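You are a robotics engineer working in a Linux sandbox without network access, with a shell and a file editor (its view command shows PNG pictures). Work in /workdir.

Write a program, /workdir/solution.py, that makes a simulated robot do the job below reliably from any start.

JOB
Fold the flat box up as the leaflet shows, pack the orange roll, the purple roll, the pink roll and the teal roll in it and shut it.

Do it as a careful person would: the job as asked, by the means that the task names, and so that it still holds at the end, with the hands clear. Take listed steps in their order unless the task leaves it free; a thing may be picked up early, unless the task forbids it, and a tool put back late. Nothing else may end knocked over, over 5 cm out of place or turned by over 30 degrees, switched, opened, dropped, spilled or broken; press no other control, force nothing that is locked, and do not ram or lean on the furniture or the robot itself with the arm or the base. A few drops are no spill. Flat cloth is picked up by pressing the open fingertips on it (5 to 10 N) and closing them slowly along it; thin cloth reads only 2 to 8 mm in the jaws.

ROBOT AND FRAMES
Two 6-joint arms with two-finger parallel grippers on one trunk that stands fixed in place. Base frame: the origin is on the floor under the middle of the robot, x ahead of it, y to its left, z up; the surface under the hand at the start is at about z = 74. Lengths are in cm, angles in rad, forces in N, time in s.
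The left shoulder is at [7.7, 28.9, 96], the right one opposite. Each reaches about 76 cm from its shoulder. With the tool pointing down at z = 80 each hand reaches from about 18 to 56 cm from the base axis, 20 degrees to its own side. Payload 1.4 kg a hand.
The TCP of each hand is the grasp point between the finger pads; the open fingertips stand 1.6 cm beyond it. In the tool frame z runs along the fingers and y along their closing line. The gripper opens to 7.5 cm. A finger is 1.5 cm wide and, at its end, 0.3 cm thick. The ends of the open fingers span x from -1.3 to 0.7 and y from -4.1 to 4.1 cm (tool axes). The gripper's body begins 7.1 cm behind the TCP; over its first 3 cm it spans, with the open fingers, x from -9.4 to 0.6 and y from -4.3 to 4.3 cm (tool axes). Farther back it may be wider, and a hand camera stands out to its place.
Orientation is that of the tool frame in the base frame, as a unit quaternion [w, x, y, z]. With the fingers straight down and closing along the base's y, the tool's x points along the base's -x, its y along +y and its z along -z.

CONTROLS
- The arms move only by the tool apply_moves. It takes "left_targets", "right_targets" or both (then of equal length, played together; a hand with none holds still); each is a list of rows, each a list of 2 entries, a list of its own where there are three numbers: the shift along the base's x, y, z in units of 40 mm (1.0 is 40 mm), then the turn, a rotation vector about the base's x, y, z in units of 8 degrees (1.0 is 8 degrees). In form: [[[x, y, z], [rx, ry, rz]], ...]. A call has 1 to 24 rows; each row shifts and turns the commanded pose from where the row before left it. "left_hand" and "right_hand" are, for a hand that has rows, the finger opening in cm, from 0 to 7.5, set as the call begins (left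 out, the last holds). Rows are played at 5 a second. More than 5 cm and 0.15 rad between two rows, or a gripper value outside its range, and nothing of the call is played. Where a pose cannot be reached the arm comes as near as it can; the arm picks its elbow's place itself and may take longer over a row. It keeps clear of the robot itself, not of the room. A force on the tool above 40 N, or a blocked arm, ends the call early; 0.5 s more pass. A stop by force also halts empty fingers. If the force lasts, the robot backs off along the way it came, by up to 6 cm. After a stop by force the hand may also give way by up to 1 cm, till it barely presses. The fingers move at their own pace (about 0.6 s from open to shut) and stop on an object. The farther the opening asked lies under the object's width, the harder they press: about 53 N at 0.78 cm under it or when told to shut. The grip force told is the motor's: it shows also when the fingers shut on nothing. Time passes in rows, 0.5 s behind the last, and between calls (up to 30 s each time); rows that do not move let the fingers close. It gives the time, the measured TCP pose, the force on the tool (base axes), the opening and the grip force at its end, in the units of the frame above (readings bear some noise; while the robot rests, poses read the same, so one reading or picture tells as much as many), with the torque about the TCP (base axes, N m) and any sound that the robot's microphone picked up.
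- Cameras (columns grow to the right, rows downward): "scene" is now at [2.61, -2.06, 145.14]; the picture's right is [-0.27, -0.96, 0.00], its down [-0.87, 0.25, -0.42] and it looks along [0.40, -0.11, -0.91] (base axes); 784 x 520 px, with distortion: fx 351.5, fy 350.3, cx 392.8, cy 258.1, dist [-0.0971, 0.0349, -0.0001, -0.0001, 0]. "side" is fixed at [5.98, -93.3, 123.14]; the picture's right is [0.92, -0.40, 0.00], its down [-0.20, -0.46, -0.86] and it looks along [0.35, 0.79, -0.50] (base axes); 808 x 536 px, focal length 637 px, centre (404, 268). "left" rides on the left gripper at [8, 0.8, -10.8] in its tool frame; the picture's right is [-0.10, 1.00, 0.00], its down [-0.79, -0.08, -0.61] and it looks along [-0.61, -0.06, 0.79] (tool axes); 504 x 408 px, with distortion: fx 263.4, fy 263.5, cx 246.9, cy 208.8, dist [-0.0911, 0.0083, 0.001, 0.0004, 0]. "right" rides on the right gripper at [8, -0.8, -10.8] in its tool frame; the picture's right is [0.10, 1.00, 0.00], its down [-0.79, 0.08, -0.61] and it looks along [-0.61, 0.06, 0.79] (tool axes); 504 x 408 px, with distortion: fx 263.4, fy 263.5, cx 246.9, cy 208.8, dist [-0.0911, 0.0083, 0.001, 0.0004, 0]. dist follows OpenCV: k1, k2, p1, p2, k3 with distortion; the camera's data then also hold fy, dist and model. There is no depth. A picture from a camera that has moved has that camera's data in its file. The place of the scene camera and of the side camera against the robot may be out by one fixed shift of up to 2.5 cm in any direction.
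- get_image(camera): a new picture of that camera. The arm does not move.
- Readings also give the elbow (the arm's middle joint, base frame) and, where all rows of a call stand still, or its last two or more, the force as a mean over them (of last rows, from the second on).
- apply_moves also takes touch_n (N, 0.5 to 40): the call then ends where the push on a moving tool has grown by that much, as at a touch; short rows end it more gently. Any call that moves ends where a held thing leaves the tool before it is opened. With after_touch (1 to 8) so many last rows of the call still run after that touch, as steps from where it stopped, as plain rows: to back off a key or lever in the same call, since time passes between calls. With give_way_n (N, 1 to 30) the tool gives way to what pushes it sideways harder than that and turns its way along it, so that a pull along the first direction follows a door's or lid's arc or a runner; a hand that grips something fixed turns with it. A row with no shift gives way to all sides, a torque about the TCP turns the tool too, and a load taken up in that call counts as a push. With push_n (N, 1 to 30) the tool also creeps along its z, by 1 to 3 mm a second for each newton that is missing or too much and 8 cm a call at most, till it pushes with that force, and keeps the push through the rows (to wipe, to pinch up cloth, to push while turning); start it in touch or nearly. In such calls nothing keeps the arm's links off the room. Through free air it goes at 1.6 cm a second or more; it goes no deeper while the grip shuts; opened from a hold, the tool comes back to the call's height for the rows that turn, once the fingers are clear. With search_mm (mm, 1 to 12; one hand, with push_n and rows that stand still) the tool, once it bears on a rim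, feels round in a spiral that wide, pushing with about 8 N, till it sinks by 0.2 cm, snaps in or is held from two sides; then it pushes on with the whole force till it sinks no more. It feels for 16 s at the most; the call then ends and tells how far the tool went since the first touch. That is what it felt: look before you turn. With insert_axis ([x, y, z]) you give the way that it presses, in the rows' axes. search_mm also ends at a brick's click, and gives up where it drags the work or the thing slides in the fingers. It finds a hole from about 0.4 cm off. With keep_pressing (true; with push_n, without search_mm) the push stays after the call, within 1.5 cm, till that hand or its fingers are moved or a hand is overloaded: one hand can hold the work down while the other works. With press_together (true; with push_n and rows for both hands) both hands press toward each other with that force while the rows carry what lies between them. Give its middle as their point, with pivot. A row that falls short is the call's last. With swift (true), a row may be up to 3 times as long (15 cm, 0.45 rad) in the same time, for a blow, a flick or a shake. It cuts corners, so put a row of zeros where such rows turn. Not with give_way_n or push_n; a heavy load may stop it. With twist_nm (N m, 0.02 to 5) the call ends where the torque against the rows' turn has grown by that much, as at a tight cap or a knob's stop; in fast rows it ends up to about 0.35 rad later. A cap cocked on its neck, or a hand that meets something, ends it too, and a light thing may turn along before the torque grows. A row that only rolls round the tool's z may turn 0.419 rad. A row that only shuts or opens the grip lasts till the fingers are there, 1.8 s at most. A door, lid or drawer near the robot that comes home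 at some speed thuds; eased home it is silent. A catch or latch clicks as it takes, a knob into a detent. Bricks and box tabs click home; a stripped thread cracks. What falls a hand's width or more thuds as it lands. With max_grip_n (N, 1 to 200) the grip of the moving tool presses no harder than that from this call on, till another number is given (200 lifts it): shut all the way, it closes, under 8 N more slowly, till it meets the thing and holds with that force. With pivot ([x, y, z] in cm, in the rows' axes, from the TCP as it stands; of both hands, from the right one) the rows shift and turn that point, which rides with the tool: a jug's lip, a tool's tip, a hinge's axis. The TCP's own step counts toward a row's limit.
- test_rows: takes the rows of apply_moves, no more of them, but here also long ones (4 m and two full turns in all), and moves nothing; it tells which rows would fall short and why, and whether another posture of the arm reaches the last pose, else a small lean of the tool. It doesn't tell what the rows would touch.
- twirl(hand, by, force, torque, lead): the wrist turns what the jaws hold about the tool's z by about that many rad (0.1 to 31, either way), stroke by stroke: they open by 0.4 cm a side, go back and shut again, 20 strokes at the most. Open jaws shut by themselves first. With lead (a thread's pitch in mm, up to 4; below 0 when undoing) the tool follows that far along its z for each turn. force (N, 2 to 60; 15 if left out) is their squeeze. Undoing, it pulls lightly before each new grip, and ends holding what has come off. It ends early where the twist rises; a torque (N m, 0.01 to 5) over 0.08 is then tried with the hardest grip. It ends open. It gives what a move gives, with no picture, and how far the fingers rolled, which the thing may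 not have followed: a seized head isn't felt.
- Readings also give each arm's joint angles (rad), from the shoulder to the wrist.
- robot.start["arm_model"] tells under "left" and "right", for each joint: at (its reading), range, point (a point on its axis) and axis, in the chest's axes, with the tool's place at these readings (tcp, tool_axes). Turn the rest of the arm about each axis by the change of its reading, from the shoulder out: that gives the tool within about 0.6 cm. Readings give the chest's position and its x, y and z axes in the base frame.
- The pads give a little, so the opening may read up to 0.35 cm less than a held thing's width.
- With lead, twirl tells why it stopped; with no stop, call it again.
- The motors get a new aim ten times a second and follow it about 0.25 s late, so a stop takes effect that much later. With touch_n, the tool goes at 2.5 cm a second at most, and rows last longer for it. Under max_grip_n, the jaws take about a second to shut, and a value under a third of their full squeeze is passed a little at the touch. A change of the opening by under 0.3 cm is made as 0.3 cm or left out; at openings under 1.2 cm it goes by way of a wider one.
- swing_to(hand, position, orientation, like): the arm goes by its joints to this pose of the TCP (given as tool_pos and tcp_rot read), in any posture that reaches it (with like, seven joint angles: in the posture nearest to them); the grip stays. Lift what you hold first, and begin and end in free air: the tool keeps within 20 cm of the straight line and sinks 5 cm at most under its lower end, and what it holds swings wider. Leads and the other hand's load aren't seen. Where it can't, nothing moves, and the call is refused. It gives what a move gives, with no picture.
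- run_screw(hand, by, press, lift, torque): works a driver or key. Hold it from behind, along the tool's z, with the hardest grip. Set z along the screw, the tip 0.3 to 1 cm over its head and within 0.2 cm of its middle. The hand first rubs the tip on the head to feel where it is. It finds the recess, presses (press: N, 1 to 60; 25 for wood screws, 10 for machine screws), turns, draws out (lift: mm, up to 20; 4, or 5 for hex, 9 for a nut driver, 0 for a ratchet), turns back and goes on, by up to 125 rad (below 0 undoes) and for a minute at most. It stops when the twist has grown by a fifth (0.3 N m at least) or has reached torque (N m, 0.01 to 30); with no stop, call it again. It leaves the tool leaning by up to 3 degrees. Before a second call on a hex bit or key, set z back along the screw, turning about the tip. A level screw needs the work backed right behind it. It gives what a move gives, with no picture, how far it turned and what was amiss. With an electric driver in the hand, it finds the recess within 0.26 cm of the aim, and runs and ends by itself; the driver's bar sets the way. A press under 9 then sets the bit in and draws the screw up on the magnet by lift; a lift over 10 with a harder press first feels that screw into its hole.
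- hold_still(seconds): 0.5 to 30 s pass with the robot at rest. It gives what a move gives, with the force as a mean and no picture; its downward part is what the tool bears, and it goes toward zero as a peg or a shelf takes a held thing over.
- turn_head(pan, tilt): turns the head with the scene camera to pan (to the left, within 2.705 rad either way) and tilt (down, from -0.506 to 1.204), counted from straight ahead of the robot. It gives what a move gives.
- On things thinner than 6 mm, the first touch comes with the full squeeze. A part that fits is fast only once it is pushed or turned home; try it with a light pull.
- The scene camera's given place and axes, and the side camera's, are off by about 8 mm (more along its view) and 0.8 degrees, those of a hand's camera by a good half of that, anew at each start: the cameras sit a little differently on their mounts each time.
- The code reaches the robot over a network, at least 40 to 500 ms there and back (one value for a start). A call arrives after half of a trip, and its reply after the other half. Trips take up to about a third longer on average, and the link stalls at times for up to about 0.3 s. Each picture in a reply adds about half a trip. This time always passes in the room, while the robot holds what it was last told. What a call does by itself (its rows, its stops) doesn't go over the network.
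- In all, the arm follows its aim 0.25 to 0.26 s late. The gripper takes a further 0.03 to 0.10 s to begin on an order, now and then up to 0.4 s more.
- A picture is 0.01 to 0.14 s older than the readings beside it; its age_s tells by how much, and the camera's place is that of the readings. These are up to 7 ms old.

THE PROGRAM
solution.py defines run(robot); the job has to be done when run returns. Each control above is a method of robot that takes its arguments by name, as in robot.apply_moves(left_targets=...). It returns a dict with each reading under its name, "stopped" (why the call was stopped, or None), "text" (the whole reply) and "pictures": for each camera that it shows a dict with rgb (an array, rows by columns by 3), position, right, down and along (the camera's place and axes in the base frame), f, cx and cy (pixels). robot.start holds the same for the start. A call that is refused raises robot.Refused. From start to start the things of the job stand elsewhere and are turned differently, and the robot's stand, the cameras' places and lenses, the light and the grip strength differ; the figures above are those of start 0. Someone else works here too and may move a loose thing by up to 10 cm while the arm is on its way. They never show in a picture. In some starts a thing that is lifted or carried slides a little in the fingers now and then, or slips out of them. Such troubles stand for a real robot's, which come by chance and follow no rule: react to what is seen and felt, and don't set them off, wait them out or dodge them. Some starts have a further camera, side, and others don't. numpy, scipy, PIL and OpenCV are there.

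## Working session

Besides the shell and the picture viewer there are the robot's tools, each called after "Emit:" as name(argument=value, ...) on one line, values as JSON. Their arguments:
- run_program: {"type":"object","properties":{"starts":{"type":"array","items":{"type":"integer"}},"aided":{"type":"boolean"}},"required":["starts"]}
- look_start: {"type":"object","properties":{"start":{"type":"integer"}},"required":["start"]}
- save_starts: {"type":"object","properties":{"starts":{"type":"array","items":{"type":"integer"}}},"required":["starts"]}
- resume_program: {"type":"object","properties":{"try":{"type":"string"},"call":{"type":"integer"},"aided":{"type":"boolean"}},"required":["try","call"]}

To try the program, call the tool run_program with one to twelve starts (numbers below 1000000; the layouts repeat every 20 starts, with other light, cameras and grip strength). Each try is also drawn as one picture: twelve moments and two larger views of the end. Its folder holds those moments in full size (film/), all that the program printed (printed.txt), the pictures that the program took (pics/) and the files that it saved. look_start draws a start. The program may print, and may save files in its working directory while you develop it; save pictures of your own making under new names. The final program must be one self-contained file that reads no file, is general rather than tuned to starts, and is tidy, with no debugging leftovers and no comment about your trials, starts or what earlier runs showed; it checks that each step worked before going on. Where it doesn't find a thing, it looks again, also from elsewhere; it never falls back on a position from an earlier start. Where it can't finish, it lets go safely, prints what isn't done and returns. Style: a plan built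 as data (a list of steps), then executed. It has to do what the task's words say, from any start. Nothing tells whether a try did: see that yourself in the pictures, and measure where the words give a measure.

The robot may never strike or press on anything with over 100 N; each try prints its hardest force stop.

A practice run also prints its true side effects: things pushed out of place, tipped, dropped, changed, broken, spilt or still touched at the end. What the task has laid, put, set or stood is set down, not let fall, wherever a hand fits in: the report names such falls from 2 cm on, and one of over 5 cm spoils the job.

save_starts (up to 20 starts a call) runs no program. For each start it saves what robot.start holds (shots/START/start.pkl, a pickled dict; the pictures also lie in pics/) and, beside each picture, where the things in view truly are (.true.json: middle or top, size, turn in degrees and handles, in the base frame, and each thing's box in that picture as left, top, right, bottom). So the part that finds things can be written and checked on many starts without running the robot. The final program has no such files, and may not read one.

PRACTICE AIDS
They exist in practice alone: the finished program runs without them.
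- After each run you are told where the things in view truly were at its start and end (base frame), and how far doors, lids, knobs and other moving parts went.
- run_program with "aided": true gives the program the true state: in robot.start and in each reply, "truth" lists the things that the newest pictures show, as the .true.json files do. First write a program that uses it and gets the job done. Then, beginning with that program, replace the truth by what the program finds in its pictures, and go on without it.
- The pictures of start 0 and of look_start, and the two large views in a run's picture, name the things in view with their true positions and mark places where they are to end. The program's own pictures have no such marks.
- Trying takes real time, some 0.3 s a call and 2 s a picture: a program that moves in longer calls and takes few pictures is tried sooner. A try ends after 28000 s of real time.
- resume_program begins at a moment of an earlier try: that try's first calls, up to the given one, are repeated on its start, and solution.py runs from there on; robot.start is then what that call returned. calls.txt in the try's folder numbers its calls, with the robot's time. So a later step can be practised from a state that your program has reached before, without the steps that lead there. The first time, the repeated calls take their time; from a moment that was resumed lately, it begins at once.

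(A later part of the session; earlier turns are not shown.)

Emit:
run_program(starts=[140,141,143,145,146,148,150,153,155,156,157,158], aided=false)

```text
start 140: the program ran to its end; ended at 2977 s after 1252 calls; force stops 0; side effects: label roll on the floor; label roll was dropped, not set down; picture: runs/123_start140/film.png
truly, at the start (base frame, cm): flat box middle [30.7, -24.7, 74.1], turned -175.0 degrees; orange roll middle [35.7, 11.8, 75.5], turned -140.0 degrees; flat box inside top [30.7, -24.9, 74.3], turned -175.0 degrees; purple roll middle [35.7, 3.2, 75.5], turned -105.0 degrees; pink roll middle [44.3, 11.8, 75.5], turned -70.0 degrees; teal roll middle [44.3, 3.2, 75.5], turned -35.0 degrees; flat box front wall middle [29.7, -14.1, 74.1], turned to -0.0 degrees (shut 90.0, open 0.0); flat box left side middle [40.8, -23.8, 74.1], turned to 0.0 degrees (shut 90.0, open 0.0); door lever middle [8.9, 57.2, 102.1], turned to -0.0 degrees (shut 0.0, open 40.0); flat box wall top middle [29.5, -11.9, 74.1], turned to 0.0 degrees (shut 90.0, open 0.0); flat box left front ear middle [39.8, -13.1, 74.1], turned to 0.0 degrees (shut 90.0, open 0.0); flat box inner wall middle [29.3, -9.6, 74.1], turned to 0.0 degrees (shut 90.0, open 0.0); flat box right side middle [20.6, -25.6, 74.1], turned to 0.0 degrees (shut 90.0, open 0.0); flat box back wall middle [31.7, -35.3, 74.1], turned to -0.0 degrees (shut 90.0, open 0.0); flat box right front ear middle [19.7, -14.9, 74.1], turned to 0.0 degrees (shut 90.0, open 0.0); flat box left back ear middle [41.7, -34.3, 74.1], turned to 0.0 degrees (shut 90.0, open 0.0)
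truly, at the end (base frame, cm): flat box middle [39.1, -12.7, 74.1], turned 173.0 degrees; orange roll middle [15.1, -59.0, 1.1], turned 50.0 degrees; flat box inside top [39.1, -12.8, 74.3], turned 173.0 degrees; purple roll middle [35.7, 3.1, 75.5], turned -105.0 degrees; pink roll middle [44.3, 11.8, 75.5], turned -70.0 degrees; teal roll middle [44.3, 3.2, 75.5], turned -35.0 degrees; flat box lid flap middle [35.9, -40.1, 83.2], turned to 58.1 degrees (shut 90.0, open 0.0); flat box right lid wing middle [29.1, -31.2, 80.2], turned to 88.2 degrees (shut 90.0, open 0.0); door lever middle [8.9, 57.2, 102.1], turned to -0.0 degrees (shut 0.0, open 40.0); flat box lid middle [36.8, -32.4, 78.7], turned to -0.6 degrees (shut 90.0, open 0.0); flat box left lid wing middle [44.5, -33.0, 80.2], turned to 88.6 degrees (shut 90.0, open 0.0); label roll tray middle [40.0, 7.4, 74.6], turned -90.0 degrees; flat box right back ear middle [32.2, -20.3, 76.1], turned to 88.3 degrees (shut 90.0, open 0.0); flat box back wall middle [37.9, -23.1, 74.9], turned to 22.5 degrees (shut 90.0, open 0.0)
truly, parts that move: flat box front wall turns from 90 (shut) to 0 (open) degrees: -0 at the start, -1.2 to 91.1 on the way, 89.2 at the end; flat box left side turns from 90 (shut) to 0 (open) degrees: 0 at the start, 0 to 143.8 on the way, 89 at the end; door lever turns from 0 (shut) to 40 (open) degrees: -0 at the start, -0 to -0 on the way, -0 at the end; flat box wall top turns from 90 (shut) to 0 (open) degrees: 0 at the start, -0.1 to 106.7 on the way, 90.7 at the end; flat box left front ear turns from 90 (shut) to 0 (open) degrees: 0 at the start, -16.5 to 151.9 on the way, 89.5 at the end; flat box inner wall turns from 90 (shut) to 0 (open) degrees: 0 at the start, -2.3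 to 110.4 on the way, 88.3 at the end; flat box right side turns from 90 (shut) to 0 (open) degrees: 0 at the start, 0 to 145.3 on the way, 89 at the end; flat box back wall turns from 90 (shut) to 0 (open) degrees: -0 at the start, -1.1 to 22.6 on the way, 22.5 at the end
Trying to pack the orange roll: the orange roll is not seen in the box
Trying to pack the orange roll: the orange roll cannot be seen
Trying to pack the orange roll: the orange roll cannot be seen
Trying to pack the orange roll: the orange roll cannot be seen
Trying to pack the orange roll: the orange roll cannot be seen
Trying to pack the orange roll: the orange roll cannot be seen
Trying to pack the orange roll: the orange roll cannot be seen
Not done: pack the orange roll; pack the purple roll; pack the pink roll; pack the teal roll; see that all rolls lie at their places; shut the lid

start 141: the program ran to its end; ended at 2592 s after 1332 calls; force stops 1, the hardest at 40 N; side effects: none; picture: runs/123_start141/film.png
truly, at the start (base frame, cm): flat box middle [42.7, -26.0, 74.1], turned 174.0 degrees; orange roll middle [40.7, 11.8, 75.5], turned -140.0 degrees; flat box inside top [42.6, -26.1, 74.3], turned 174.0 degrees; purple roll middle [40.7, 3.2, 75.5], turned -105.0 degrees; pink roll middle [49.3, 11.8, 75.5], turned -70.0 degrees; teal roll middle [49.3, 3.2, 75.5], turned -35.0 degrees; flat box right side middle [32.6, -24.9, 74.1], turned to 0.0 degrees (shut 90.0, open 0.0); door lever middle [13.9, 57.2, 102.1], turned to -0.0 degrees (shut 0.0, open 40.0); flat box right front ear middle [33.8, -14.2, 74.1], turned to 0.0 degrees (shut 90.0, open 0.0); flat box right back ear middle [31.5, -35.3, 74.1], turned to 0.0 degrees (shut 90.0, open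 0.0); flat box front wall middle [43.8, -15.4, 74.1], turned to -0.0 degrees (shut 90.0, open 0.0); flat box wall top middle [44.1, -13.1, 74.1], turned to 0.0 degrees (shut 90.0, open 0.0); flat box back wall middle [41.5, -36.5, 74.1], turned to -0.0 degrees (shut 90.0, open 0.0); flat box inner wall middle [44.3, -10.9, 74.1], turned to 0.0 degrees (shut 90.0, open 0.0); flat box left side middle [52.7, -27.1, 74.1], turned to 0.0 degrees (shut 90.0, open 0.0); flat box right lid wing middle [31.2, -45.8, 74.1], turned to 0.0 degrees (shut 90.0, open 0.0)
truly, at the end (base frame, cm): flat box middle [39.7, -12.0, 74.1], turned -179.0 degrees; orange roll middle [36.9, -15.6, 75.4], turned -73.0 degrees; flat box inside top [39.7, -12.1, 74.3], turned -179.0 degrees; purple roll middle [42.6, -15.4, 75.4], turned -34.0 degrees; pink roll middle [36.1, -9.0, 75.4], turned -91.0 degrees; teal roll middle [42.5, -9.4, 75.4], turned -4.0 degrees; door lever middle [13.9, 57.2, 102.1], turned to -0.0 degrees (shut 0.0, open 40.0); label roll tray middle [45.2, 7.2, 74.6], turned -90.0 degrees; flat box right back ear middle [33.9, -20.4, 76.1], turned to 90.4 degrees (shut 90.0, open 0.0)
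truly, parts that move: flat box right side turns from 90 (shut) to 0 (open) degrees: 0 at the start, 0 to 148.5 on the way, 89.5 at the end; door lever turns from 0 (shut) to 40 (open) degrees: -0 at the start, -0 to -0 on the way, -0 at the end; flat box right front ear turns from 90 (shut) to 0 (open) degrees: 0 at the start, -27.8 to 161.5 on the way, 89.5 at the end; flat box right back ear turns from 90 (shut) to 0 (open) degrees: 0 at the start, -27.9 to 163.6 on the way, 90.4 at the end; flat box front wall turns from 90 (shut) to 0 (open) degrees: -0 at the start, -0.5 to 90.8 on the way, 89.2 at the end; flat box wall top turns from 90 (shut) to 0 (open) degrees: 0 at the start, -0.1 to 103.3 on the way, 90 at the end; flat box back wall turns from 90 (shut) to 0 (open) degrees: -0 at the start, -1.2 to 90.7 on the way, 87.5 at the end; flat box inner wall turns from 90 (shut) to 0 (open) degrees: 0 at the start, -1.3 to 110.1 on the way, 89 at the end

start 143: the program ran to its end; ended at 2578 s after 1329 calls; force stops 0; side effects: none; picture: runs/123_start143/film.png
truly, at the start (base frame, cm): flat box middle [50.1, -17.2, 74.1], turned 174.0 degrees; orange roll middle [40.7, 26.8, 75.5], turned -140.0 degrees; flat box inside top [50.1, -17.3, 74.3], turned 174.0 degrees; purple roll middle [40.7, 18.2, 75.5], turned -105.0 degrees; pink roll middle [49.3, 26.8, 75.5], turned -70.0 degrees; teal roll middle [49.3, 18.2, 75.5], turned -35.0 degrees; flat box right front ear middle [41.2, -5.4, 74.1], turned to 0.0 degrees (shut 90.0, open 0.0); flat box right side middle [40.1, -16.1, 74.1], turned to 0.0 degrees (shut 90.0, open 0.0); label roll tray middle [45.0, 22.5, 74.6], turned -90.0 degrees; flat box right back ear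 middle [39.0, -26.6, 74.1], turned to 0.0 degrees (shut 90.0, open 0.0); flat box front wall middle [51.2, -6.6, 74.1], turned to -0.0 degrees (shut 90.0, open 0.0); flat box wall top middle [51.5, -4.3, 74.1], turned to 0.0 degrees (shut 90.0, open 0.0); flat box inner wall middle [51.7, -2.1, 74.1], turned to 0.0 degrees (shut 90.0, open 0.0); flat box back wall middle [49.0, -27.7, 74.1], turned to -0.0 degrees (shut 90.0, open 0.0); flat box right lid wing middle [38.8, -37.1, 74.1], turned to 0.0 degrees (shut 90.0, open 0.0); flat box left front ear middle [61.3, -7.5, 74.1], turned to 0.0 degrees (shut 90.0, open 0.0)
truly, at the end (base frame, cm): flat box middle [41.5, -11.0, 74.1], turned 178.0 degrees; orange roll middle [38.0, -14.5, 75.4], turned -81.0 degrees; flat box inside top [41.5, -11.2, 74.3], turned 178.0 degrees; purple roll middle [44.7, -15.0, 75.4], turned -30.0 degrees; pink roll middle [37.8, -7.9, 75.4], turned -85.0 degrees; teal roll middle [45.2, -8.2, 75.4], turned -5.0 degrees; label roll tray middle [45.1, 22.5, 74.6], turned -90.0 degrees; door lever middle [13.9, 72.2, 102.1], turned to -0.0 degrees (shut 0.0, open 40.0)
truly, parts that move: flat box right front ear turns from 90 (shut) to 0 (open) degrees: 0 at the start, -23.2 to 161.3 on the way, 89.5 at the end; flat box right side turns from 90 (shut) to 0 (open) degrees: 0 at the start, 0 to 146.8 on the way, 89.5 at the end; flat box right back ear turns from 90 (shut) to 0 (open) degrees: 0 at the start, -23.6 to 163.5 on the way, 89.3 at the end; flat box front wall turns from 90 (shut) to 0 (open) degrees: -0 at the start, -2 to 90.7 on the way, 89.3 at the end; flat box wall top turns from 90 (shut) to 0 (open) degrees: 0 at the start, -0.3 to 108.2 on the way, 92.6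 at the end; flat box inner wall turns from 90 (shut) to 0 (open) degrees: 0 at the start, -0.9 to 110.2 on the way, 88.1 at the end; flat box back wall turns from 90 (shut) to 0 (open) degrees: -0 at the start, -0.9 to 90.7 on the way, 86.9 at the end; flat box right lid wing turns from 90 (shut) to 0 (open) degrees: 0 at the start, 0 to 162.5 on the way, 90 at the end

start 145: the program ran to its end; ended at 2194 s after 1128 calls; force stops 0; side effects: none; picture: runs/123_start145/film.png
truly, at the start (base frame, cm): flat box middle [32.9, -13.7, 74.1], turned 164.0 degrees; orange roll middle [29.9, 21.4, 75.5], turned -136.0 degrees; flat box inside top [32.9, -13.9, 74.3], turned 164.0 degrees; purple roll middle [30.5, 12.8, 75.5], turned -101.0 degrees; pink roll middle [38.5, 22.0, 75.5], turned -66.0 degrees; teal roll middle [39.1, 13.4, 75.5], turned -31.0 degrees; flat box front wall middle [35.9, -3.5, 74.1], turned to -0.0 degrees (shut 90.0, open 0.0); flat box wall top middle [36.6, -1.3, 74.1], turned to 0.0 degrees (shut 90.0, open 0.0); flat box right front ear middle [26.3, -0.5, 74.1], turned to 0.0 degrees (shut 90.0, open 0.0); flat box right side middle [23.2, -10.8, 74.1], turned to 0.0 degrees (shut 90.0, open 0.0); flat box inner wall middle [37.2, 0.8, 74.1], turned to 0.0 degrees (shut 90.0, open 0.0); flat box left front ear middle [45.7, -6.3, 74.1], turned to 0.0 degrees (shut 90.0, open 0.0); flat box left side middle [42.6, -16.6, 74.1], turned to 0.0 degrees (shut 90.0, open 0.0); flat box back wall middle [29.9, -23.9, 74.1], turned to -0.0 degrees (shut 90.0, open 0.0); flat box right back ear middle [20.3, -21.0, 74.1], turned to 0.0 degrees (shut 90.0, open 0.0); label roll tray middle [34.5, 17.4, 74.6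], turned -86.0 degrees
truly, at the end (base frame, cm): flat box middle [40.4, -13.3, 74.1], turned 170.0 degrees; orange roll middle [37.1, -16.3, 75.4], turned -80.0 degrees; flat box inside top [40.3, -13.5, 74.3], turned 170.0 degrees; purple roll middle [42.7, -17.0, 75.4], turned 177.0 degrees; pink roll middle [37.4, -9.9, 75.4], turned -83.0 degrees; teal roll middle [43.6, -10.9, 75.4], turned -36.0 degrees; label roll tray middle [34.8, 17.1, 74.6], turned -86.0 degrees; flat box right back ear middle [33.1, -20.5, 76.1], turned to 89.2 degrees (shut 90.0, open 0.0)
truly, parts that move: flat box front wall turns from 90 (shut) to 0 (open) degrees: -0 at the start, -1.6 to 90.7 on the way, 89.3 at the end; flat box wall top turns from 90 (shut) to 0 (open) degrees: 0 at the start, -0.1 to 112.7 on the way, 94.1 at the end; flat box right front ear turns from 90 (shut) to 0 (open) degrees: 0 at the start, -29.6 to 163.1 on the way, 89.5 at the end; flat box right side turns from 90 (shut) to 0 (open) degrees: 0 at the start, 0 to 149.1 on the way, 89.6 at the end; flat box inner wall turns from 90 (shut) to 0 (open) degrees: 0 at the start, -2.1 to 108.5 on the way, 85.1 at the end; flat box left front ear turns from 90 (shut) to 0 (open) degrees: 0 at the start, -33 to 151.6 on the way, 89.5 at the end; flat box left side turns from 90 (shut) to 0 (open) degrees: 0 at the start, 0 to 149.9 on the way, 89.6 at the end; flat box back wall turns from 90 (shut) to 0 (open) degrees: -0 at the start, -0.9 to 90.7 on the way, 86.9 at the end

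start 146: the program ran to its end; ended at 2514 s after 1261 calls; force stops 1, the hardest at 40 N; side effects: none; picture: runs/123_start146/film.png
truly, at the start (base frame, cm): flat box middle [32.9, -22.8, 74.1], turned -164.0 degrees; orange roll middle [31.2, 13.1, 75.5], turned -143.0 degrees; flat box inside top [33.0, -23.0, 74.3], turned -164.0 degrees; purple roll middle [30.8, 4.5, 75.5], turned -108.0 degrees; pink roll middle [39.8, 12.7, 75.5], turned -73.0 degrees; teal roll middle [39.4, 4.1, 75.5], turned -38.0 degrees; flat box front wall middle [29.9, -12.6, 74.1], turned to -0.0 degrees (shut 90.0, open 0.0); flat box wall top middle [29.3, -10.4, 74.1], turned to 0.0 degrees (shut 90.0, open 0.0); flat box inner wall middle [28.7, -8.3, 74.1], turned to 0.0 degrees (shut 90.0, open 0.0); flat box right front ear middle [20.2, -15.4, 74.1], turned to 0.0 degrees (shut 90.0, open 0.0); flat box right side middle [23.2, -25.7, 74.1], turned to 0.0 degrees (shut 90.0, open 0.0); flat box left front ear middle [39.6, -9.7, 74.1], turned to 0.0 degrees (shut 90.0, open 0.0); flat box left side middle [42.6, -20.0, 74.1], turned to 0.0 degrees (shut 90.0, open 0.0); door lever middle [3.9, 57.2, 102.1], turned to -0.0 degrees (shut 0.0, open 40.0); flat box back wall middle [35.9, -33.0, 74.1], turned to -0.0 degrees (shut 90.0, open 0.0); flat box right back ear middle [26.2, -35.8, 74.1], turned to 0.0 degrees (shut 90.0, open 0.0)
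truly, at the end (base frame, cm): flat box middle [38.2, -11.3, 74.1], turned 179.0 degrees; orange roll middle [34.8, -15.1, 75.4], turned -100.0 degrees; flat box inside top [38.2, -11.5, 74.3], turned 179.0 degrees; purple roll middle [41.3, -14.3, 75.4], turned -108.0 degrees; pink roll middle [35.0, -7.7, 75.4], turned -88.0 degrees; teal roll middle [41.4, -7.9, 75.4], turned 8.0 degrees; door lever middle [3.9, 57.2, 102.1], turned to -0.0 degrees (shut 0.0, open 40.0); label roll tray middle [35.2, 8.2, 74.6], turned -92.0 degrees; flat box right back ear middle [32.1, -19.5, 76.1], turned to 89.9 degrees (shut 90.0, open 0.0)
truly, parts that move: flat box front wall turns from 90 (shut) to 0 (open) degrees: -0 at the start, -1.7 to 90.9 on the way, 89.3 at the end; flat box wall top turns from 90 (shut) to 0 (open) degrees: 0 at the start, -0.1 to 112.9 on the way, 92.9 at the end; flat box inner wall turns from 90 (shut) to 0 (open) degrees: 0 at the start, -1.4 to 99.1 on the way, 87.7 at the end; flat box right front ear turns from 90 (shut) to 0 (open) degrees: 0 at the start, -28.4 to 161.3 on the way, 89.5 at the end; flat box right side turns from 90 (shut) to 0 (open) degrees: 0 at the start, 0 to 148.9 on the way, 89.5 at the end; flat box left front ear turns from 90 (shut) to 0 (open) degrees: 0 at the start, -22.1 to 147.1 on the way, 89.5 at the end; flat box left side turns from 90 (shut) to 0 (open) degrees: 0 at the start, 0 to 146.4 on the way, 89.5 at the end; door lever turns from 0 (shut) to 40 (open) degrees: -0 at the start, -0 to -0 on the way, -0 at the end
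Trying to fold the near wing in: the fingers missed the near wing

start 148: the program ran to its end; ended at 2953 s after 1424 calls; force stops 0; side effects: none; picture: runs/123_start148/film.png
truly, at the start (base frame, cm): flat box middle [42.6, -22.8, 74.1], turned -175.0 degrees; orange roll middle [34.6, 7.6, 75.5], turned -133.0 degrees; flat box inside top [42.7, -22.9, 74.3], turned -175.0 degrees; purple roll middle [35.7, -0.9, 75.5], turned -98.0 degrees; pink roll middle [43.1, 8.7, 75.5], turned -63.0 degrees; teal roll middle [44.2, 0.1, 75.5], turned -28.0 degrees; flat box right side middle [32.6, -23.6, 74.1], turned to 0.0 degrees (shut 90.0, open 0.0); label roll tray middle [39.4, 3.9, 74.6], turned -83.0 degrees; flat box right front ear middle [31.7, -12.8, 74.1], turned to 0.0 degrees (shut 90.0, open 0.0); flat box front wall middle [41.8, -12.2, 74.1], turned to -0.0 degrees (shut 90.0, open 0.0); flat box wall top middle [41.6, -9.9, 74.1], turned to 0.0 degrees (shut 90.0, open 0.0); flat box right back ear middle [33.4, -34.1, 74.1], turned to 0.0 degrees (shut 90.0, open 0.0); flat box inner wall middle [41.4, -7.6, 74.1], turned to 0.0 degrees (shut 90.0, open 0.0); flat box back wall middle [43.5, -33.3, 74.1], turned to -0.0 degrees (shut 90.0, open 0.0); flat box left side middle [52.7, -21.9, 74.1], turned to 0.0 degrees (shut 90.0, open 0.0); flat box left front ear middle [51.9, -11.2, 74.1], turned to 0.0 degrees (shut 90.0, open 0.0)
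truly, at the end (base frame, cm): flat box middle [39.7, -16.1, 74.1], turned 172.0 degrees; orange roll middle [35.7, -19.0, 75.4], turned -103.0 degrees; flat box inside top [39.6, -16.2, 74.3], turned 172.0 degrees; purple roll middle [42.2, -20.1, 75.4], turned -37.0 degrees; pink roll middle [37.2, -12.7, 75.4], turned 69.0 degrees; teal roll middle [42.8, -13.9, 75.4], turned 65.0 degrees; door lever middle [8.9, 52.2, 102.1], turned to -0.0 degrees (shut 0.0, open 40.0); flat box right back ear middle [32.7, -23.5, 76.1], turned to 89.5 degrees (shut 90.0, open 0.0); flat box back wall middle [38.5, -24.7, 76.1], turned to 86.9 degrees (shut 90.0, open 0.0); label roll tray middle [39.3, 3.9, 74.6], turned -83.0 degrees; flat box left back ear middle [44.4, -25.1, 76.1], turned to 89.5 degrees (shut 90.0, open 0.0)
truly, parts that move: flat box right side turns from 90 (shut) to 0 (open) degrees: 0 at the start, 0 to 148.4 on the way, 89.5 at the end; flat box right front ear turns from 90 (shut) to 0 (open) degrees: 0 at the start, -27.5 to 160.6 on the way, 89.5 at the end; flat box front wall turns from 90 (shut) to 0 (open) degrees: -0 at the start, -2.3 to 90.8 on the way, 89.2 at the end; flat box wall top turns from 90 (shut) to 0 (open) degrees: 0 at the start, -0.1 to 100.4 on the way, 90.6 at the end; flat box right back ear turns from 90 (shut) to 0 (open) degrees: 0 at the start, -27.8 to 164.4 on the way, 89.5 at the end; flat box inner wall turns from 90 (shut) to 0 (open) degrees: 0 at the start, -0.9 to 108.2 on the way, 88.4 at the end; flat box back wall turns from 90 (shut) to 0 (open) degrees: -0 at the start, -1.1 to 90.7 on the way, 86.9 at the end; flat box left side turns from 90 (shut) to 0 (open) degrees: 0 at the start, 0 to 145.9 on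 the way, 89.5 at the end
Trying to fold the near side up: the fingers missed the near side

start 150: the program ran to its end; ended at 2783 s after 1297 calls; force stops 1, the hardest at 40 N; side effects: none; picture: runs/123_start150/film.png
truly, at the start (base frame, cm): flat box middle [32.1, -17.1, 74.1], turned -167.0 degrees; orange roll middle [30.7, 16.8, 75.5], turned -140.0 degrees; flat box inside top [32.1, -17.2, 74.3], turned -167.0 degrees; purple roll middle [30.7, 8.2, 75.5], turned -105.0 degrees; pink roll middle [39.3, 16.8, 75.5], turned -70.0 degrees; teal roll middle [39.3, 8.2, 75.5], turned -35.0 degrees; flat box front wall middle [29.7, -6.7, 74.1], turned to -0.0 degrees (shut 90.0, open 0.0); label roll tray middle [35.0, 12.5, 74.6], turned -90.0 degrees; flat box wall top middle [29.2, -4.5, 74.1], turned to 0.0 degrees (shut 90.0, open 0.0); flat box right side middle [22.2, -19.3, 74.1], turned to 0.0 degrees (shut 90.0, open 0.0); flat box inner wall middle [28.7, -2.3, 74.1], turned to 0.0 degrees (shut 90.0, open 0.0); flat box right front ear middle [19.9, -8.8, 74.1], turned to 0.0 degrees (shut 90.0, open 0.0); flat box left side middle [42.0, -14.8, 74.1], turned to 0.0 degrees (shut 90.0, open 0.0); flat box left front ear middle [39.5, -4.3, 74.1], turned to 0.0 degrees (shut 90.0, open 0.0); flat box back wall middle [34.4, -27.4, 74.1], turned to -0.0 degrees (shut 90.0, open 0.0); flat box right back ear middle [24.6, -29.6, 74.1], turned to 0.0 degrees (shut 90.0, open 0.0)
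truly, at the end (base frame, cm): flat box middle [38.2, -10.8, 74.1], turned 173.0 degrees; orange roll middle [34.5, -14.4, 75.4], turned 4.0 degrees; flat box inside top [38.2, -11.0, 74.3], turned 173.0 degrees; purple roll middle [40.6, -14.8, 75.4], turned -90.0 degrees; pink roll middle [35.0, -7.3, 75.4], turned -90.0 degrees; teal roll middle [41.1, -9.1, 75.4], turned 37.0 degrees; label roll tray middle [34.9, 12.2, 74.6], turned -90.0 degrees; door lever middle [3.9, 62.2, 102.1], turned to -0.0 degrees (shut 0.0, open 40.0)
truly, parts that move: flat box front wall turns from 90 (shut) to 0 (open) degrees: -0 at the start, -2 to 90.7 on the way, 89.2 at the end; flat box wall top turns from 90 (shut) to 0 (open) degrees: 0 at the start, -0.1 to 111.5 on the way, 90.7 at the end; flat box right side turns from 90 (shut) to 0 (open) degrees: 0 at the start, 0 to 147.9 on the way, 89.4 at the end; flat box inner wall turns from 90 (shut) to 0 (open) degrees: 0 at the start, -3.2 to 110.1 on the way, 88.2 at the end; flat box right front ear turns from 90 (shut) to 0 (open) degrees: 0 at the start, -26.3 to 162 on the way, 89.5 at the end; flat box left side turns from 90 (shut) to 0 (open) degrees: 0 at the start, -0.1 to 148.2 on the way, 89.4 at the end; flat box left front ear turns from 90 (shut) to 0 (open) degrees: 0 at the start, -27.8 to 152.1 on the way, 89.5 at the end; flat box back wall turns from 90 (shut) to 0 (open) degrees: -0 at the start, -7.4 to 90.7 on the way, 87.6 at the end
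Trying to fold the near side up: the fingers missed the near side

start 153: the program ran to its end; ended at 2715 s after 1284 calls; force stops 2, the hardest at 40 N; side effects: none; picture: runs/123_start153/film.png
truly, at the start (base frame, cm): flat box middle [35.3, -24.7, 74.1], turned 177.0 degrees; orange roll middle [39.6, 6.5, 75.5], turned -134.0 degrees; flat box inside top [35.3, -24.9, 74.3], turned 177.0 degrees; purple roll middle [40.5, -2.1, 75.5], turned -99.0 degrees; pink roll middle [48.1, 7.4, 75.5], turned -64.0 degrees; teal roll middle [49.1, -1.1, 75.5], turned -29.0 degrees; flat box left side middle [45.4, -25.3, 74.1], turned to 0.0 degrees (shut 90.0, open 0.0); flat box front wall middle [35.9, -14.1, 74.1], turned to -0.0 degrees (shut 90.0, open 0.0); flat box wall top middle [36.1, -11.8, 74.1], turned to 0.0 degrees (shut 90.0, open 0.0); flat box right side middle [25.2, -24.2, 74.1], turned to -0.0 degrees (shut 90.0, open 0.0); flat box left front ear middle [46.0, -14.6, 74.1], turned to 0.0 degrees (shut 90.0, open 0.0); flat box back wall middle [34.8, -35.4, 74.1], turned to -0.0 degrees (shut 90.0, open 0.0); flat box inner wall middle [36.2, -9.6, 74.1], turned to 0.0 degrees (shut 90.0, open 0.0); flat box right front ear middle [25.9, -13.5, 74.1], turned to 0.0 degrees (shut 90.0, open 0.0); flat box left back ear middle [44.8, -35.8, 74.1], turned to 0.0 degrees (shut 90.0, open 0.0); flat box right back ear middle [24.7, -34.7, 74.1], turned to 0.0 degrees (shut 90.0, open 0.0)
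truly, at the end (base frame, cm): flat box middle [37.2, -15.4, 74.1], turned 169.0 degrees; orange roll middle [33.2, -18.1, 75.4], turned 174.0 degrees; flat box inside top [37.1, -15.6, 74.3], turned 169.0 degrees; purple roll middle [39.6, -19.3, 75.4], turned -45.0 degrees; pink roll middle [34.2, -11.9, 75.4], turned -86.0 degrees; teal roll middle [40.8, -12.9, 75.4], turned 42.0 degrees; door lever middle [13.9, 52.2, 102.1], turned to -0.0 degrees (shut 0.0, open 40.0); flat box right back ear middle [29.7, -22.5, 76.1], turned to 89.7 degrees (shut 90.0, open 0.0); flat box back wall middle [35.5, -24.0, 76.1], turned to 87.0 degrees (shut 90.0, open 0.0); label roll tray middle [44.7, 3.4, 74.6], turned -85.0 degrees; flat box left back ear middle [41.4, -24.8, 76.1], turned to 89.7 degrees (shut 90.0, open 0.0)
truly, parts that move: flat box left side turns from 90 (shut) to 0 (open) degrees: 0 at the start, 0 to 146.4 on the way, 89.5 at the end; flat box front wall turns from 90 (shut) to 0 (open) degrees: -0 at the start, -1.2 to 90.8 on the way, 89.2 at the end; flat box wall top turns from 90 (shut) to 0 (open) degrees: 0 at the start, -0.2 to 98.5 on the way, 90.9 at the end; flat box right side turns from 90 (shut) to 0 (open) degrees: -0 at the start, -0 to 149.1 on the way, 89.5 at the end; flat box left front ear turns from 90 (shut) to 0 (open) degrees: 0 at the start, -22.8 to 151.5 on the way, 89.5 at the end; flat box back wall turns from 90 (shut) to 0 (open) degrees: -0 at the start, -1 to 90.7 on the way, 87 at the end; flat box inner wall turns from 90 (shut) to 0 (open) degrees: 0 at the start, -0.9 to 110.1 on the way, 88.3 at the end; flat box right front ear turns from 90 (shut) to 0 (open) degrees: 0 at the start, -29.4 to 162.7 on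 the way, 89.5 at the end

start 155: the program ran to its end; ended at 4138 s after 1744 calls; force stops 0; side effects: none; picture: runs/123_start155/film.png
truly, at the start (base frame, cm): flat box middle [34.8, -27.0, 74.1], turned 144.0 degrees; orange roll middle [31.0, 12.5, 75.5], turned -141.0 degrees; flat box inside top [34.6, -27.2, 74.3], turned 144.0 degrees; purple roll middle [30.9, 3.9, 75.5], turned -106.0 degrees; pink roll middle [39.6, 12.4, 75.5], turned -71.0 degrees; teal roll middle [39.5, 3.8, 75.5], turned -36.0 degrees; flat box right side middle [26.6, -21.0, 74.1], turned to 0.0 degrees (shut 90.0, open 0.0); flat box front wall middle [41.0, -18.4, 74.1], turned to -0.0 degrees (shut 90.0, open 0.0); flat box right front ear middle [33.0, -12.4, 74.1], turned to 0.0 degrees (shut 90.0, open 0.0); flat box wall top middle [42.4, -16.6, 74.1], turned to 0.0 degrees (shut 90.0, open 0.0); label roll tray middle [35.3, 8.2, 74.6], turned -91.0 degrees; flat box inner wall middle [43.7, -14.8, 74.1], turned to 0.0 degrees (shut 90.0, open 0.0); flat box left side middle [42.9, -33.0, 74.1], turned to 0.0 degrees (shut 90.0, open 0.0); flat box back wall middle [28.5, -35.6, 74.1], turned to -0.0 degrees (shut 90.0, open 0.0); flat box right back ear middle [20.4, -29.6, 74.1], turned to 0.0 degrees (shut 90.0, open 0.0); flat box left front ear middle [49.2, -24.3, 74.1], turned to 0.0 degrees (shut 90.0, open 0.0)
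truly, at the end (base frame, cm): flat box middle [33.3, -10.1, 74.1], turned 176.0 degrees; orange roll middle [29.0, -15.2, 75.4], turned -96.0 degrees; flat box inside top [33.3, -10.3, 74.3], turned 176.0 degrees; purple roll middle [35.0, -16.0, 75.4], turned -54.0 degrees; pink roll middle [28.4, -9.4, 75.4], turned -73.0 degrees; teal roll middle [35.3, -9.3, 75.4], turned 59.0 degrees; door lever middle [3.9, 57.2, 102.1], turned to -0.0 degrees (shut 0.0, open 40.0); label roll tray middle [35.1, 8.1, 74.6], turned -91.0 degrees; flat box right back ear middle [26.8, -18.0, 76.1], turned to 90.1 degrees (shut 90.0, open 0.0); flat box back wall middle [32.7, -18.8, 76.1], turned to 87.5 degrees (shut 90.0, open 0.0)
truly, parts that move: flat box right side turns from 90 (shut) to 0 (open) degrees: 0 at the start, 0 to 144.2 on the way, 89.5 at the end; flat box front wall turns from 90 (shut) to 0 (open) degrees: -0 at the start, -3.2 to 91.5 on the way, 89.3 at the end; flat box right front ear turns from 90 (shut) to 0 (open) degrees: 0 at the start, -17.2 to 162.2 on the way, 89.5 at the end; flat box wall top turns from 90 (shut) to 0 (open) degrees: 0 at the start, 0 to 107.9 on the way, 93.3 at the end; flat box inner wall turns from 90 (shut) to 0 (open) degrees: 0 at the start, -1.2 to 110.4 on the way, 87.2 at the end; flat box left side turns from 90 (shut) to 0 (open) degrees: 0 at the start, 0 to 144.3 on the way, 89.5 at the end; flat box back wall turns from 90 (shut) to 0 (open) degrees: -0 at the start, -1 to 90.7 on the way, 87.5 at the end; flat box right back ear turns from 90 (shut) to 0 (open) degrees: 0 at the start, -17.5 to 163.6 on the way, 90.1 at the end
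Trying to fold the far back ear in: the fingers missed the far back ear
Trying to shut the lid: the flap does not go in
Trying to shut the lid: the orange roll and the pink roll and the teal roll cannot be seen
Trying to shut the lid: the orange roll and the pink roll and the teal roll cannot be seen
Trying to shut the lid: the orange roll and the pink roll and the teal roll cannot be seen
Trying to shut the lid: the orange roll and the pink roll and the teal roll cannot be seen
Trying to shut the lid: the orange roll and the pink roll and the teal roll cannot be seen
Trying to shut the lid: the orange roll and the pink roll and the teal roll cannot be seen
Not done: shut the lid

start 156: the program ran to its end; ended at 2932 s after 1366 calls; force stops 0; side effects: none; picture: runs/123_start156/film.png
truly, at the start (base frame, cm): flat box middle [33.8, -32.7, 74.1], turned -175.0 degrees; orange roll middle [35.7, 11.8, 75.5], turned -140.0 degrees; flat box inside top [33.9, -32.8, 74.3], turned -175.0 degrees; purple roll middle [35.7, 3.2, 75.5], turned -105.0 degrees; pink roll middle [44.3, 11.8, 75.5], turned -70.0 degrees; teal roll middle [44.3, 3.2, 75.5], turned -35.0 degrees; flat box left front ear middle [42.9, -21.0, 74.1], turned to 0.0 degrees (shut 90.0, open 0.0); flat box front wall middle [32.8, -22.1, 74.1], turned to -0.0 degrees (shut 90.0, open 0.0); flat box wall top middle [32.6, -19.8, 74.1], turned to 0.0 degrees (shut 90.0, open 0.0); flat box inner wall middle [32.4, -17.6, 74.1], turned to 0.0 degrees (shut 90.0, open 0.0); door lever middle [8.9, 57.2, 102.1], turned to -0.0 degrees (shut 0.0, open 40.0); flat box left side middle [43.9, -31.7, 74.1], turned to 0.0 degrees (shut 90.0, open 0.0); flat box right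 front ear middle [22.8, -22.9, 74.1], turned to 0.0 degrees (shut 90.0, open 0.0); flat box right side middle [23.8, -33.6, 74.1], turned to 0.0 degrees (shut 90.0, open 0.0); flat box left back ear middle [44.9, -42.2, 74.1], turned to 0.0 degrees (shut 90.0, open 0.0); flat box back wall middle [34.8, -43.3, 74.1], turned to -0.0 degrees (shut 90.0, open 0.0)
truly, at the end (base frame, cm): flat box middle [40.3, -11.6, 74.1], turned 178.0 degrees; orange roll middle [36.8, -15.1, 75.4], turned -97.0 degrees; flat box inside top [40.3, -11.7, 74.3], turned 178.0 degrees; purple roll middle [43.2, -15.1, 75.4], turned -90.0 degrees; pink roll middle [37.4, -8.1, 75.4], turned -86.0 degrees; teal roll middle [43.4, -8.7, 75.4], turned 56.0 degrees; door lever middle [8.9, 57.2, 102.1], turned to -0.0 degrees (shut 0.0, open 40.0); label roll tray middle [39.8, 7.4, 74.6], turned -90.0 degrees; flat box right back ear middle [34.2, -19.7, 76.1], turned to 89.5 degrees (shut 90.0, open 0.0); flat box wall top middle [40.6, -3.2, 78.0], turned to 90.9 degrees (shut 90.0, open 0.0)
truly, parts that move: flat box left front ear turns from 90 (shut) to 0 (open) degrees: 0 at the start, -27.3 to 146.7 on the way, 89.5 at the end; flat box front wall turns from 90 (shut) to 0 (open) degrees: -0 at the start, -2.9 to 91.9 on the way, 89.3 at the end; flat box wall top turns from 90 (shut) to 0 (open) degrees: 0 at the start, -0.1 to 98.6 on the way, 90.9 at the end; flat box inner wall turns from 90 (shut) to 0 (open) degrees: 0 at the start, -0.7 to 110.7 on the way, 89.4 at the end; door lever turns from 0 (shut) to 40 (open) degrees: -0 at the start, -0 to -0 on the way, -0 at the end; flat box left side turns from 90 (shut) to 0 (open) degrees: 0 at the start, 0 to 148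 on the way, 89.5 at the end; flat box right front ear turns from 90 (shut) to 0 (open) degrees: 0 at the start, -24.9 to 161.8 on the way, 89.5 at the end; flat box right side turns from 90 (shut) to 0 (open) degrees: 0 at the start, 0 to 147.4 on the way, 89.5 at the end
Trying to fold the near side up: the fingers missed the near side
Trying to pack the pink roll: the fingers missed the pink roll

start 157: the program ran to its end; ended at 3059 s after 1331 calls; force stops 2, the hardest at 40 N; side effects: none; picture: runs/123_start157/film.png
truly, at the start (base frame, cm): flat box middle [43.0, -21.0, 74.1], turned -173.0 degrees; orange roll middle [40.7, 11.8, 75.5], turned -140.0 degrees; flat box inside top [43.0, -21.2, 74.3], turned -173.0 degrees; purple roll middle [40.7, 3.2, 75.5], turned -105.0 degrees; pink roll middle [49.3, 11.8, 75.5], turned -70.0 degrees; teal roll middle [49.3, 3.2, 75.5], turned -35.0 degrees; flat box right side middle [32.9, -22.3, 74.1], turned to 0.0 degrees (shut 90.0, open 0.0); flat box right front ear middle [31.6, -11.6, 74.1], turned to 0.0 degrees (shut 90.0, open 0.0); flat box front wall middle [41.7, -10.5, 74.1], turned to -0.0 degrees (shut 90.0, open 0.0); flat box wall top middle [41.4, -8.2, 74.1], turned to 0.0 degrees (shut 90.0, open 0.0); flat box inner wall middle [41.1, -6.0, 74.1], turned to 0.0 degrees (shut 90.0, open 0.0); label roll tray middle [45.0, 7.5, 74.6], turned -90.0 degrees; flat box right back ear middle [34.3, -32.7, 74.1], turned to 0.0 degrees (shut 90.0, open 0.0); flat box back wall middle [44.3, -31.6, 74.1], turned to -0.0 degrees (shut 90.0, open 0.0); flat box left side middle [53.0, -19.8, 74.1], turned to 0.0 degrees (shut 90.0, open 0.0); flat box left front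 ear middle [51.7, -9.1, 74.1], turned to 0.0 degrees (shut 90.0, open 0.0)
truly, at the end (base frame, cm): flat box middle [37.4, -16.7, 74.2], turned 171.0 degrees; orange roll middle [40.8, 11.2, 75.5], turned -138.0 degrees; flat box inside top [37.4, -16.9, 74.3], turned 171.0 degrees; purple roll middle [41.2, 2.3, 75.5], turned -99.0 degrees; pink roll middle [49.4, 11.5, 75.5], turned -68.0 degrees; teal roll middle [49.7, 2.9, 75.5], turned -33.0 degrees; door lever middle [13.9, 57.2, 102.1], turned to -0.0 degrees (shut 0.0, open 40.0); flat box lid flap middle [32.8, -46.8, 74.2], turned to 0.1 degrees (shut 90.0, open 0.0); flat box right lid wing middle [25.1, -36.1, 74.2], turned to 0.0 degrees (shut 90.0, open 0.0); flat box lid middle [34.3, -37.2, 74.2], turned to -0.2 degrees (shut 90.0, open 0.0); flat box left lid wing middle [43.3, -38.9, 74.2], turned to 0.4 degrees (shut 90.0, open 0.0); flat box right back ear middle [30.0, -24.6, 76.3], turned to 76.0 degrees (shut 90.0, open 0.0); flat box back wall middle [35.8, -27.2, 74.2], turned to 0.2 degrees (shut 90.0, open 0.0); label roll tray middle [45.3, 7.0, 74.6], turned -88.0 degrees; flat box left back ear middle [42.1, -25.9, 76.2], turned to 88.4 degrees (shut 90.0, open 0.0)
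truly, parts that move: flat box right side turns from 90 (shut) to 0 (open) degrees: 0 at the start, 0 to 146.3 on the way, 84.9 at the end; flat box right front ear turns from 90 (shut) to 0 (open) degrees: 0 at the start, -21.5 to 164.4 on the way, 88.6 at the end; flat box front wall turns from 90 (shut) to 0 (open) degrees: -0 at the start, -1 to 91.3 on the way, 52.5 at the end; flat box wall top turns from 90 (shut) to 0 (open) degrees: 0 at the start, -0.1 to 98 on the way, 34.6 at the end; flat box inner wall turns from 90 (shut) to 0 (open) degrees: 0 at the start, -0.6 to 120.2 on the way, 71.4 at the end; flat box right back ear turns from 90 (shut) to 0 (open) degrees: 0 at the start, -21.7 to 164.6 on the way, 76 at the end; flat box back wall turns from 90 (shut) to 0 (open) degrees: -0 at the start, -1.1 to 13.7 on the way, 0.2 at the end; flat box left side turns from 90 (shut) to 0 (open) degrees: 0 at the start, 0 to 146.9 on the way, 86 at the end
Trying to roll the inner wall in and lock its tabs: the tabs do not go into their slots
Trying to roll the inner wall in and lock its tabs: the tabs do not go into their slots
Trying to roll the inner wall in and lock its tabs: the tabs do not go into their slots
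Trying to roll the inner wall in and lock its tabs: the tabs do not go into their slots
Trying to roll the inner wall in and lock its tabs: the fingers missed the inner wall
Trying to roll the inner wall in and lock its tabs: the tabs do not go into their slots
Trying to roll the inner wall in and lock its tabs: the tabs do not go into their slots
Not done: roll the inner wall in and lock its tabs; fold the far wing in; fold the near wing in; fold the flap in and the back wall up; pack the orange roll; pack the purple roll; pack the pink roll; pack the teal roll; see that all rolls lie at their places; shut the lid

start 158: the program ran to its end; ended at 2142 s after 1070 calls; force stops 0; side effects: none; picture: runs/123_start158/film.png
truly, at the start (base frame, cm): flat box middle [39.5, -10.4, 74.1], turned 173.0 degrees; orange roll middle [35.6, 22.7, 75.5], turned -141.0 degrees; flat box inside top [39.4, -10.5, 74.3], turned 173.0 degrees; purple roll middle [35.4, 14.1, 75.5], turned -106.0 degrees; pink roll middle [44.2, 22.6, 75.5], turned -71.0 degrees; teal roll middle [44.0, 14.0, 75.5], turned -36.0 degrees; flat box right side middle [29.4, -9.2, 74.1], turned to 0.0 degrees (shut 90.0, open 0.0); flat box right front ear middle [30.7, 1.5, 74.1], turned to 0.0 degrees (shut 90.0, open 0.0); flat box front wall middle [40.7, 0.2, 74.1], turned to -0.0 degrees (shut 90.0, open 0.0); flat box wall top middle [40.9, 2.5, 74.1], turned to 0.0 degrees (shut 90.0, open 0.0); flat box right back ear middle [28.2, -19.7, 74.1], turned to 0.0 degrees (shut 90.0, open 0.0); flat box inner wall middle [41.2, 4.7, 74.1], turned to 0.0 degrees (shut 90.0, open 0.0); label roll tray middle [39.8, 18.4, 74.6], turned -91.0 degrees; flat box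 back wall middle [38.2, -20.9, 74.1], turned to -0.0 degrees (shut 90.0, open 0.0); flat box left side middle [49.5, -11.5, 74.1], turned to 0.0 degrees (shut 90.0, open 0.0); flat box left front ear middle [50.7, -0.9, 74.1], turned to 0.0 degrees (shut 90.0, open 0.0)
truly, at the end (base frame, cm): flat box middle [39.0, -11.7, 74.1], turned 179.0 degrees; orange roll middle [35.5, -14.6, 75.4], turned -84.0 degrees; flat box inside top [39.0, -11.9, 74.3], turned 179.0 degrees; purple roll middle [41.6, -14.9, 75.4], turned -48.0 degrees; pink roll middle [35.5, -8.6, 75.4], turned -88.0 degrees; teal roll middle [42.6, -8.6, 75.4], turned 6.0 degrees; label roll tray middle [39.9, 18.3, 74.6], turned -91.0 degrees; door lever middle [8.9, 67.2, 102.1], turned to -0.0 degrees (shut 0.0, open 40.0); flat box wall top middle [39.1, -3.4, 78.1], turned to 90.3 degrees (shut 90.0, open 0.0); flat box right back ear middle [32.9, -20.0, 76.1], turned to 89.3 degrees (shut 90.0, open 0.0)
truly, parts that move: flat box right side turns from 90 (shut) to 0 (open) degrees: 0 at the start, 0 to 147.7 on the way, 89.5 at the end; flat box right front ear turns from 90 (shut) to 0 (open) degrees: 0 at the start, -25.4 to 164.6 on the way, 89.5 at the end; flat box front wall turns from 90 (shut) to 0 (open) degrees: -0 at the start, -1.6 to 91 on the way, 89.2 at the end; flat box wall top turns from 90 (shut) to 0 (open) degrees: 0 at the start, -0.1 to 98.6 on the way, 90.3 at the end; flat box right back ear turns from 90 (shut) to 0 (open) degrees: 0 at the start, -25.7 to 164.1 on the way, 89.3 at the end; flat box inner wall turns from 90 (shut) to 0 (open) degrees: 0 at the start, -0.8 to 110.6 on the way, 89 at the end; flat box back wall turns from 90 (shut) to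 0 (open) degrees: -0 at the start, -6.4 to 90.7 on the way, 86.9 at the end; flat box left side turns from 90 (shut) to 0 (open) degrees: 0 at the start, 0 to 149.1 on the way, 88.9 at the end
```

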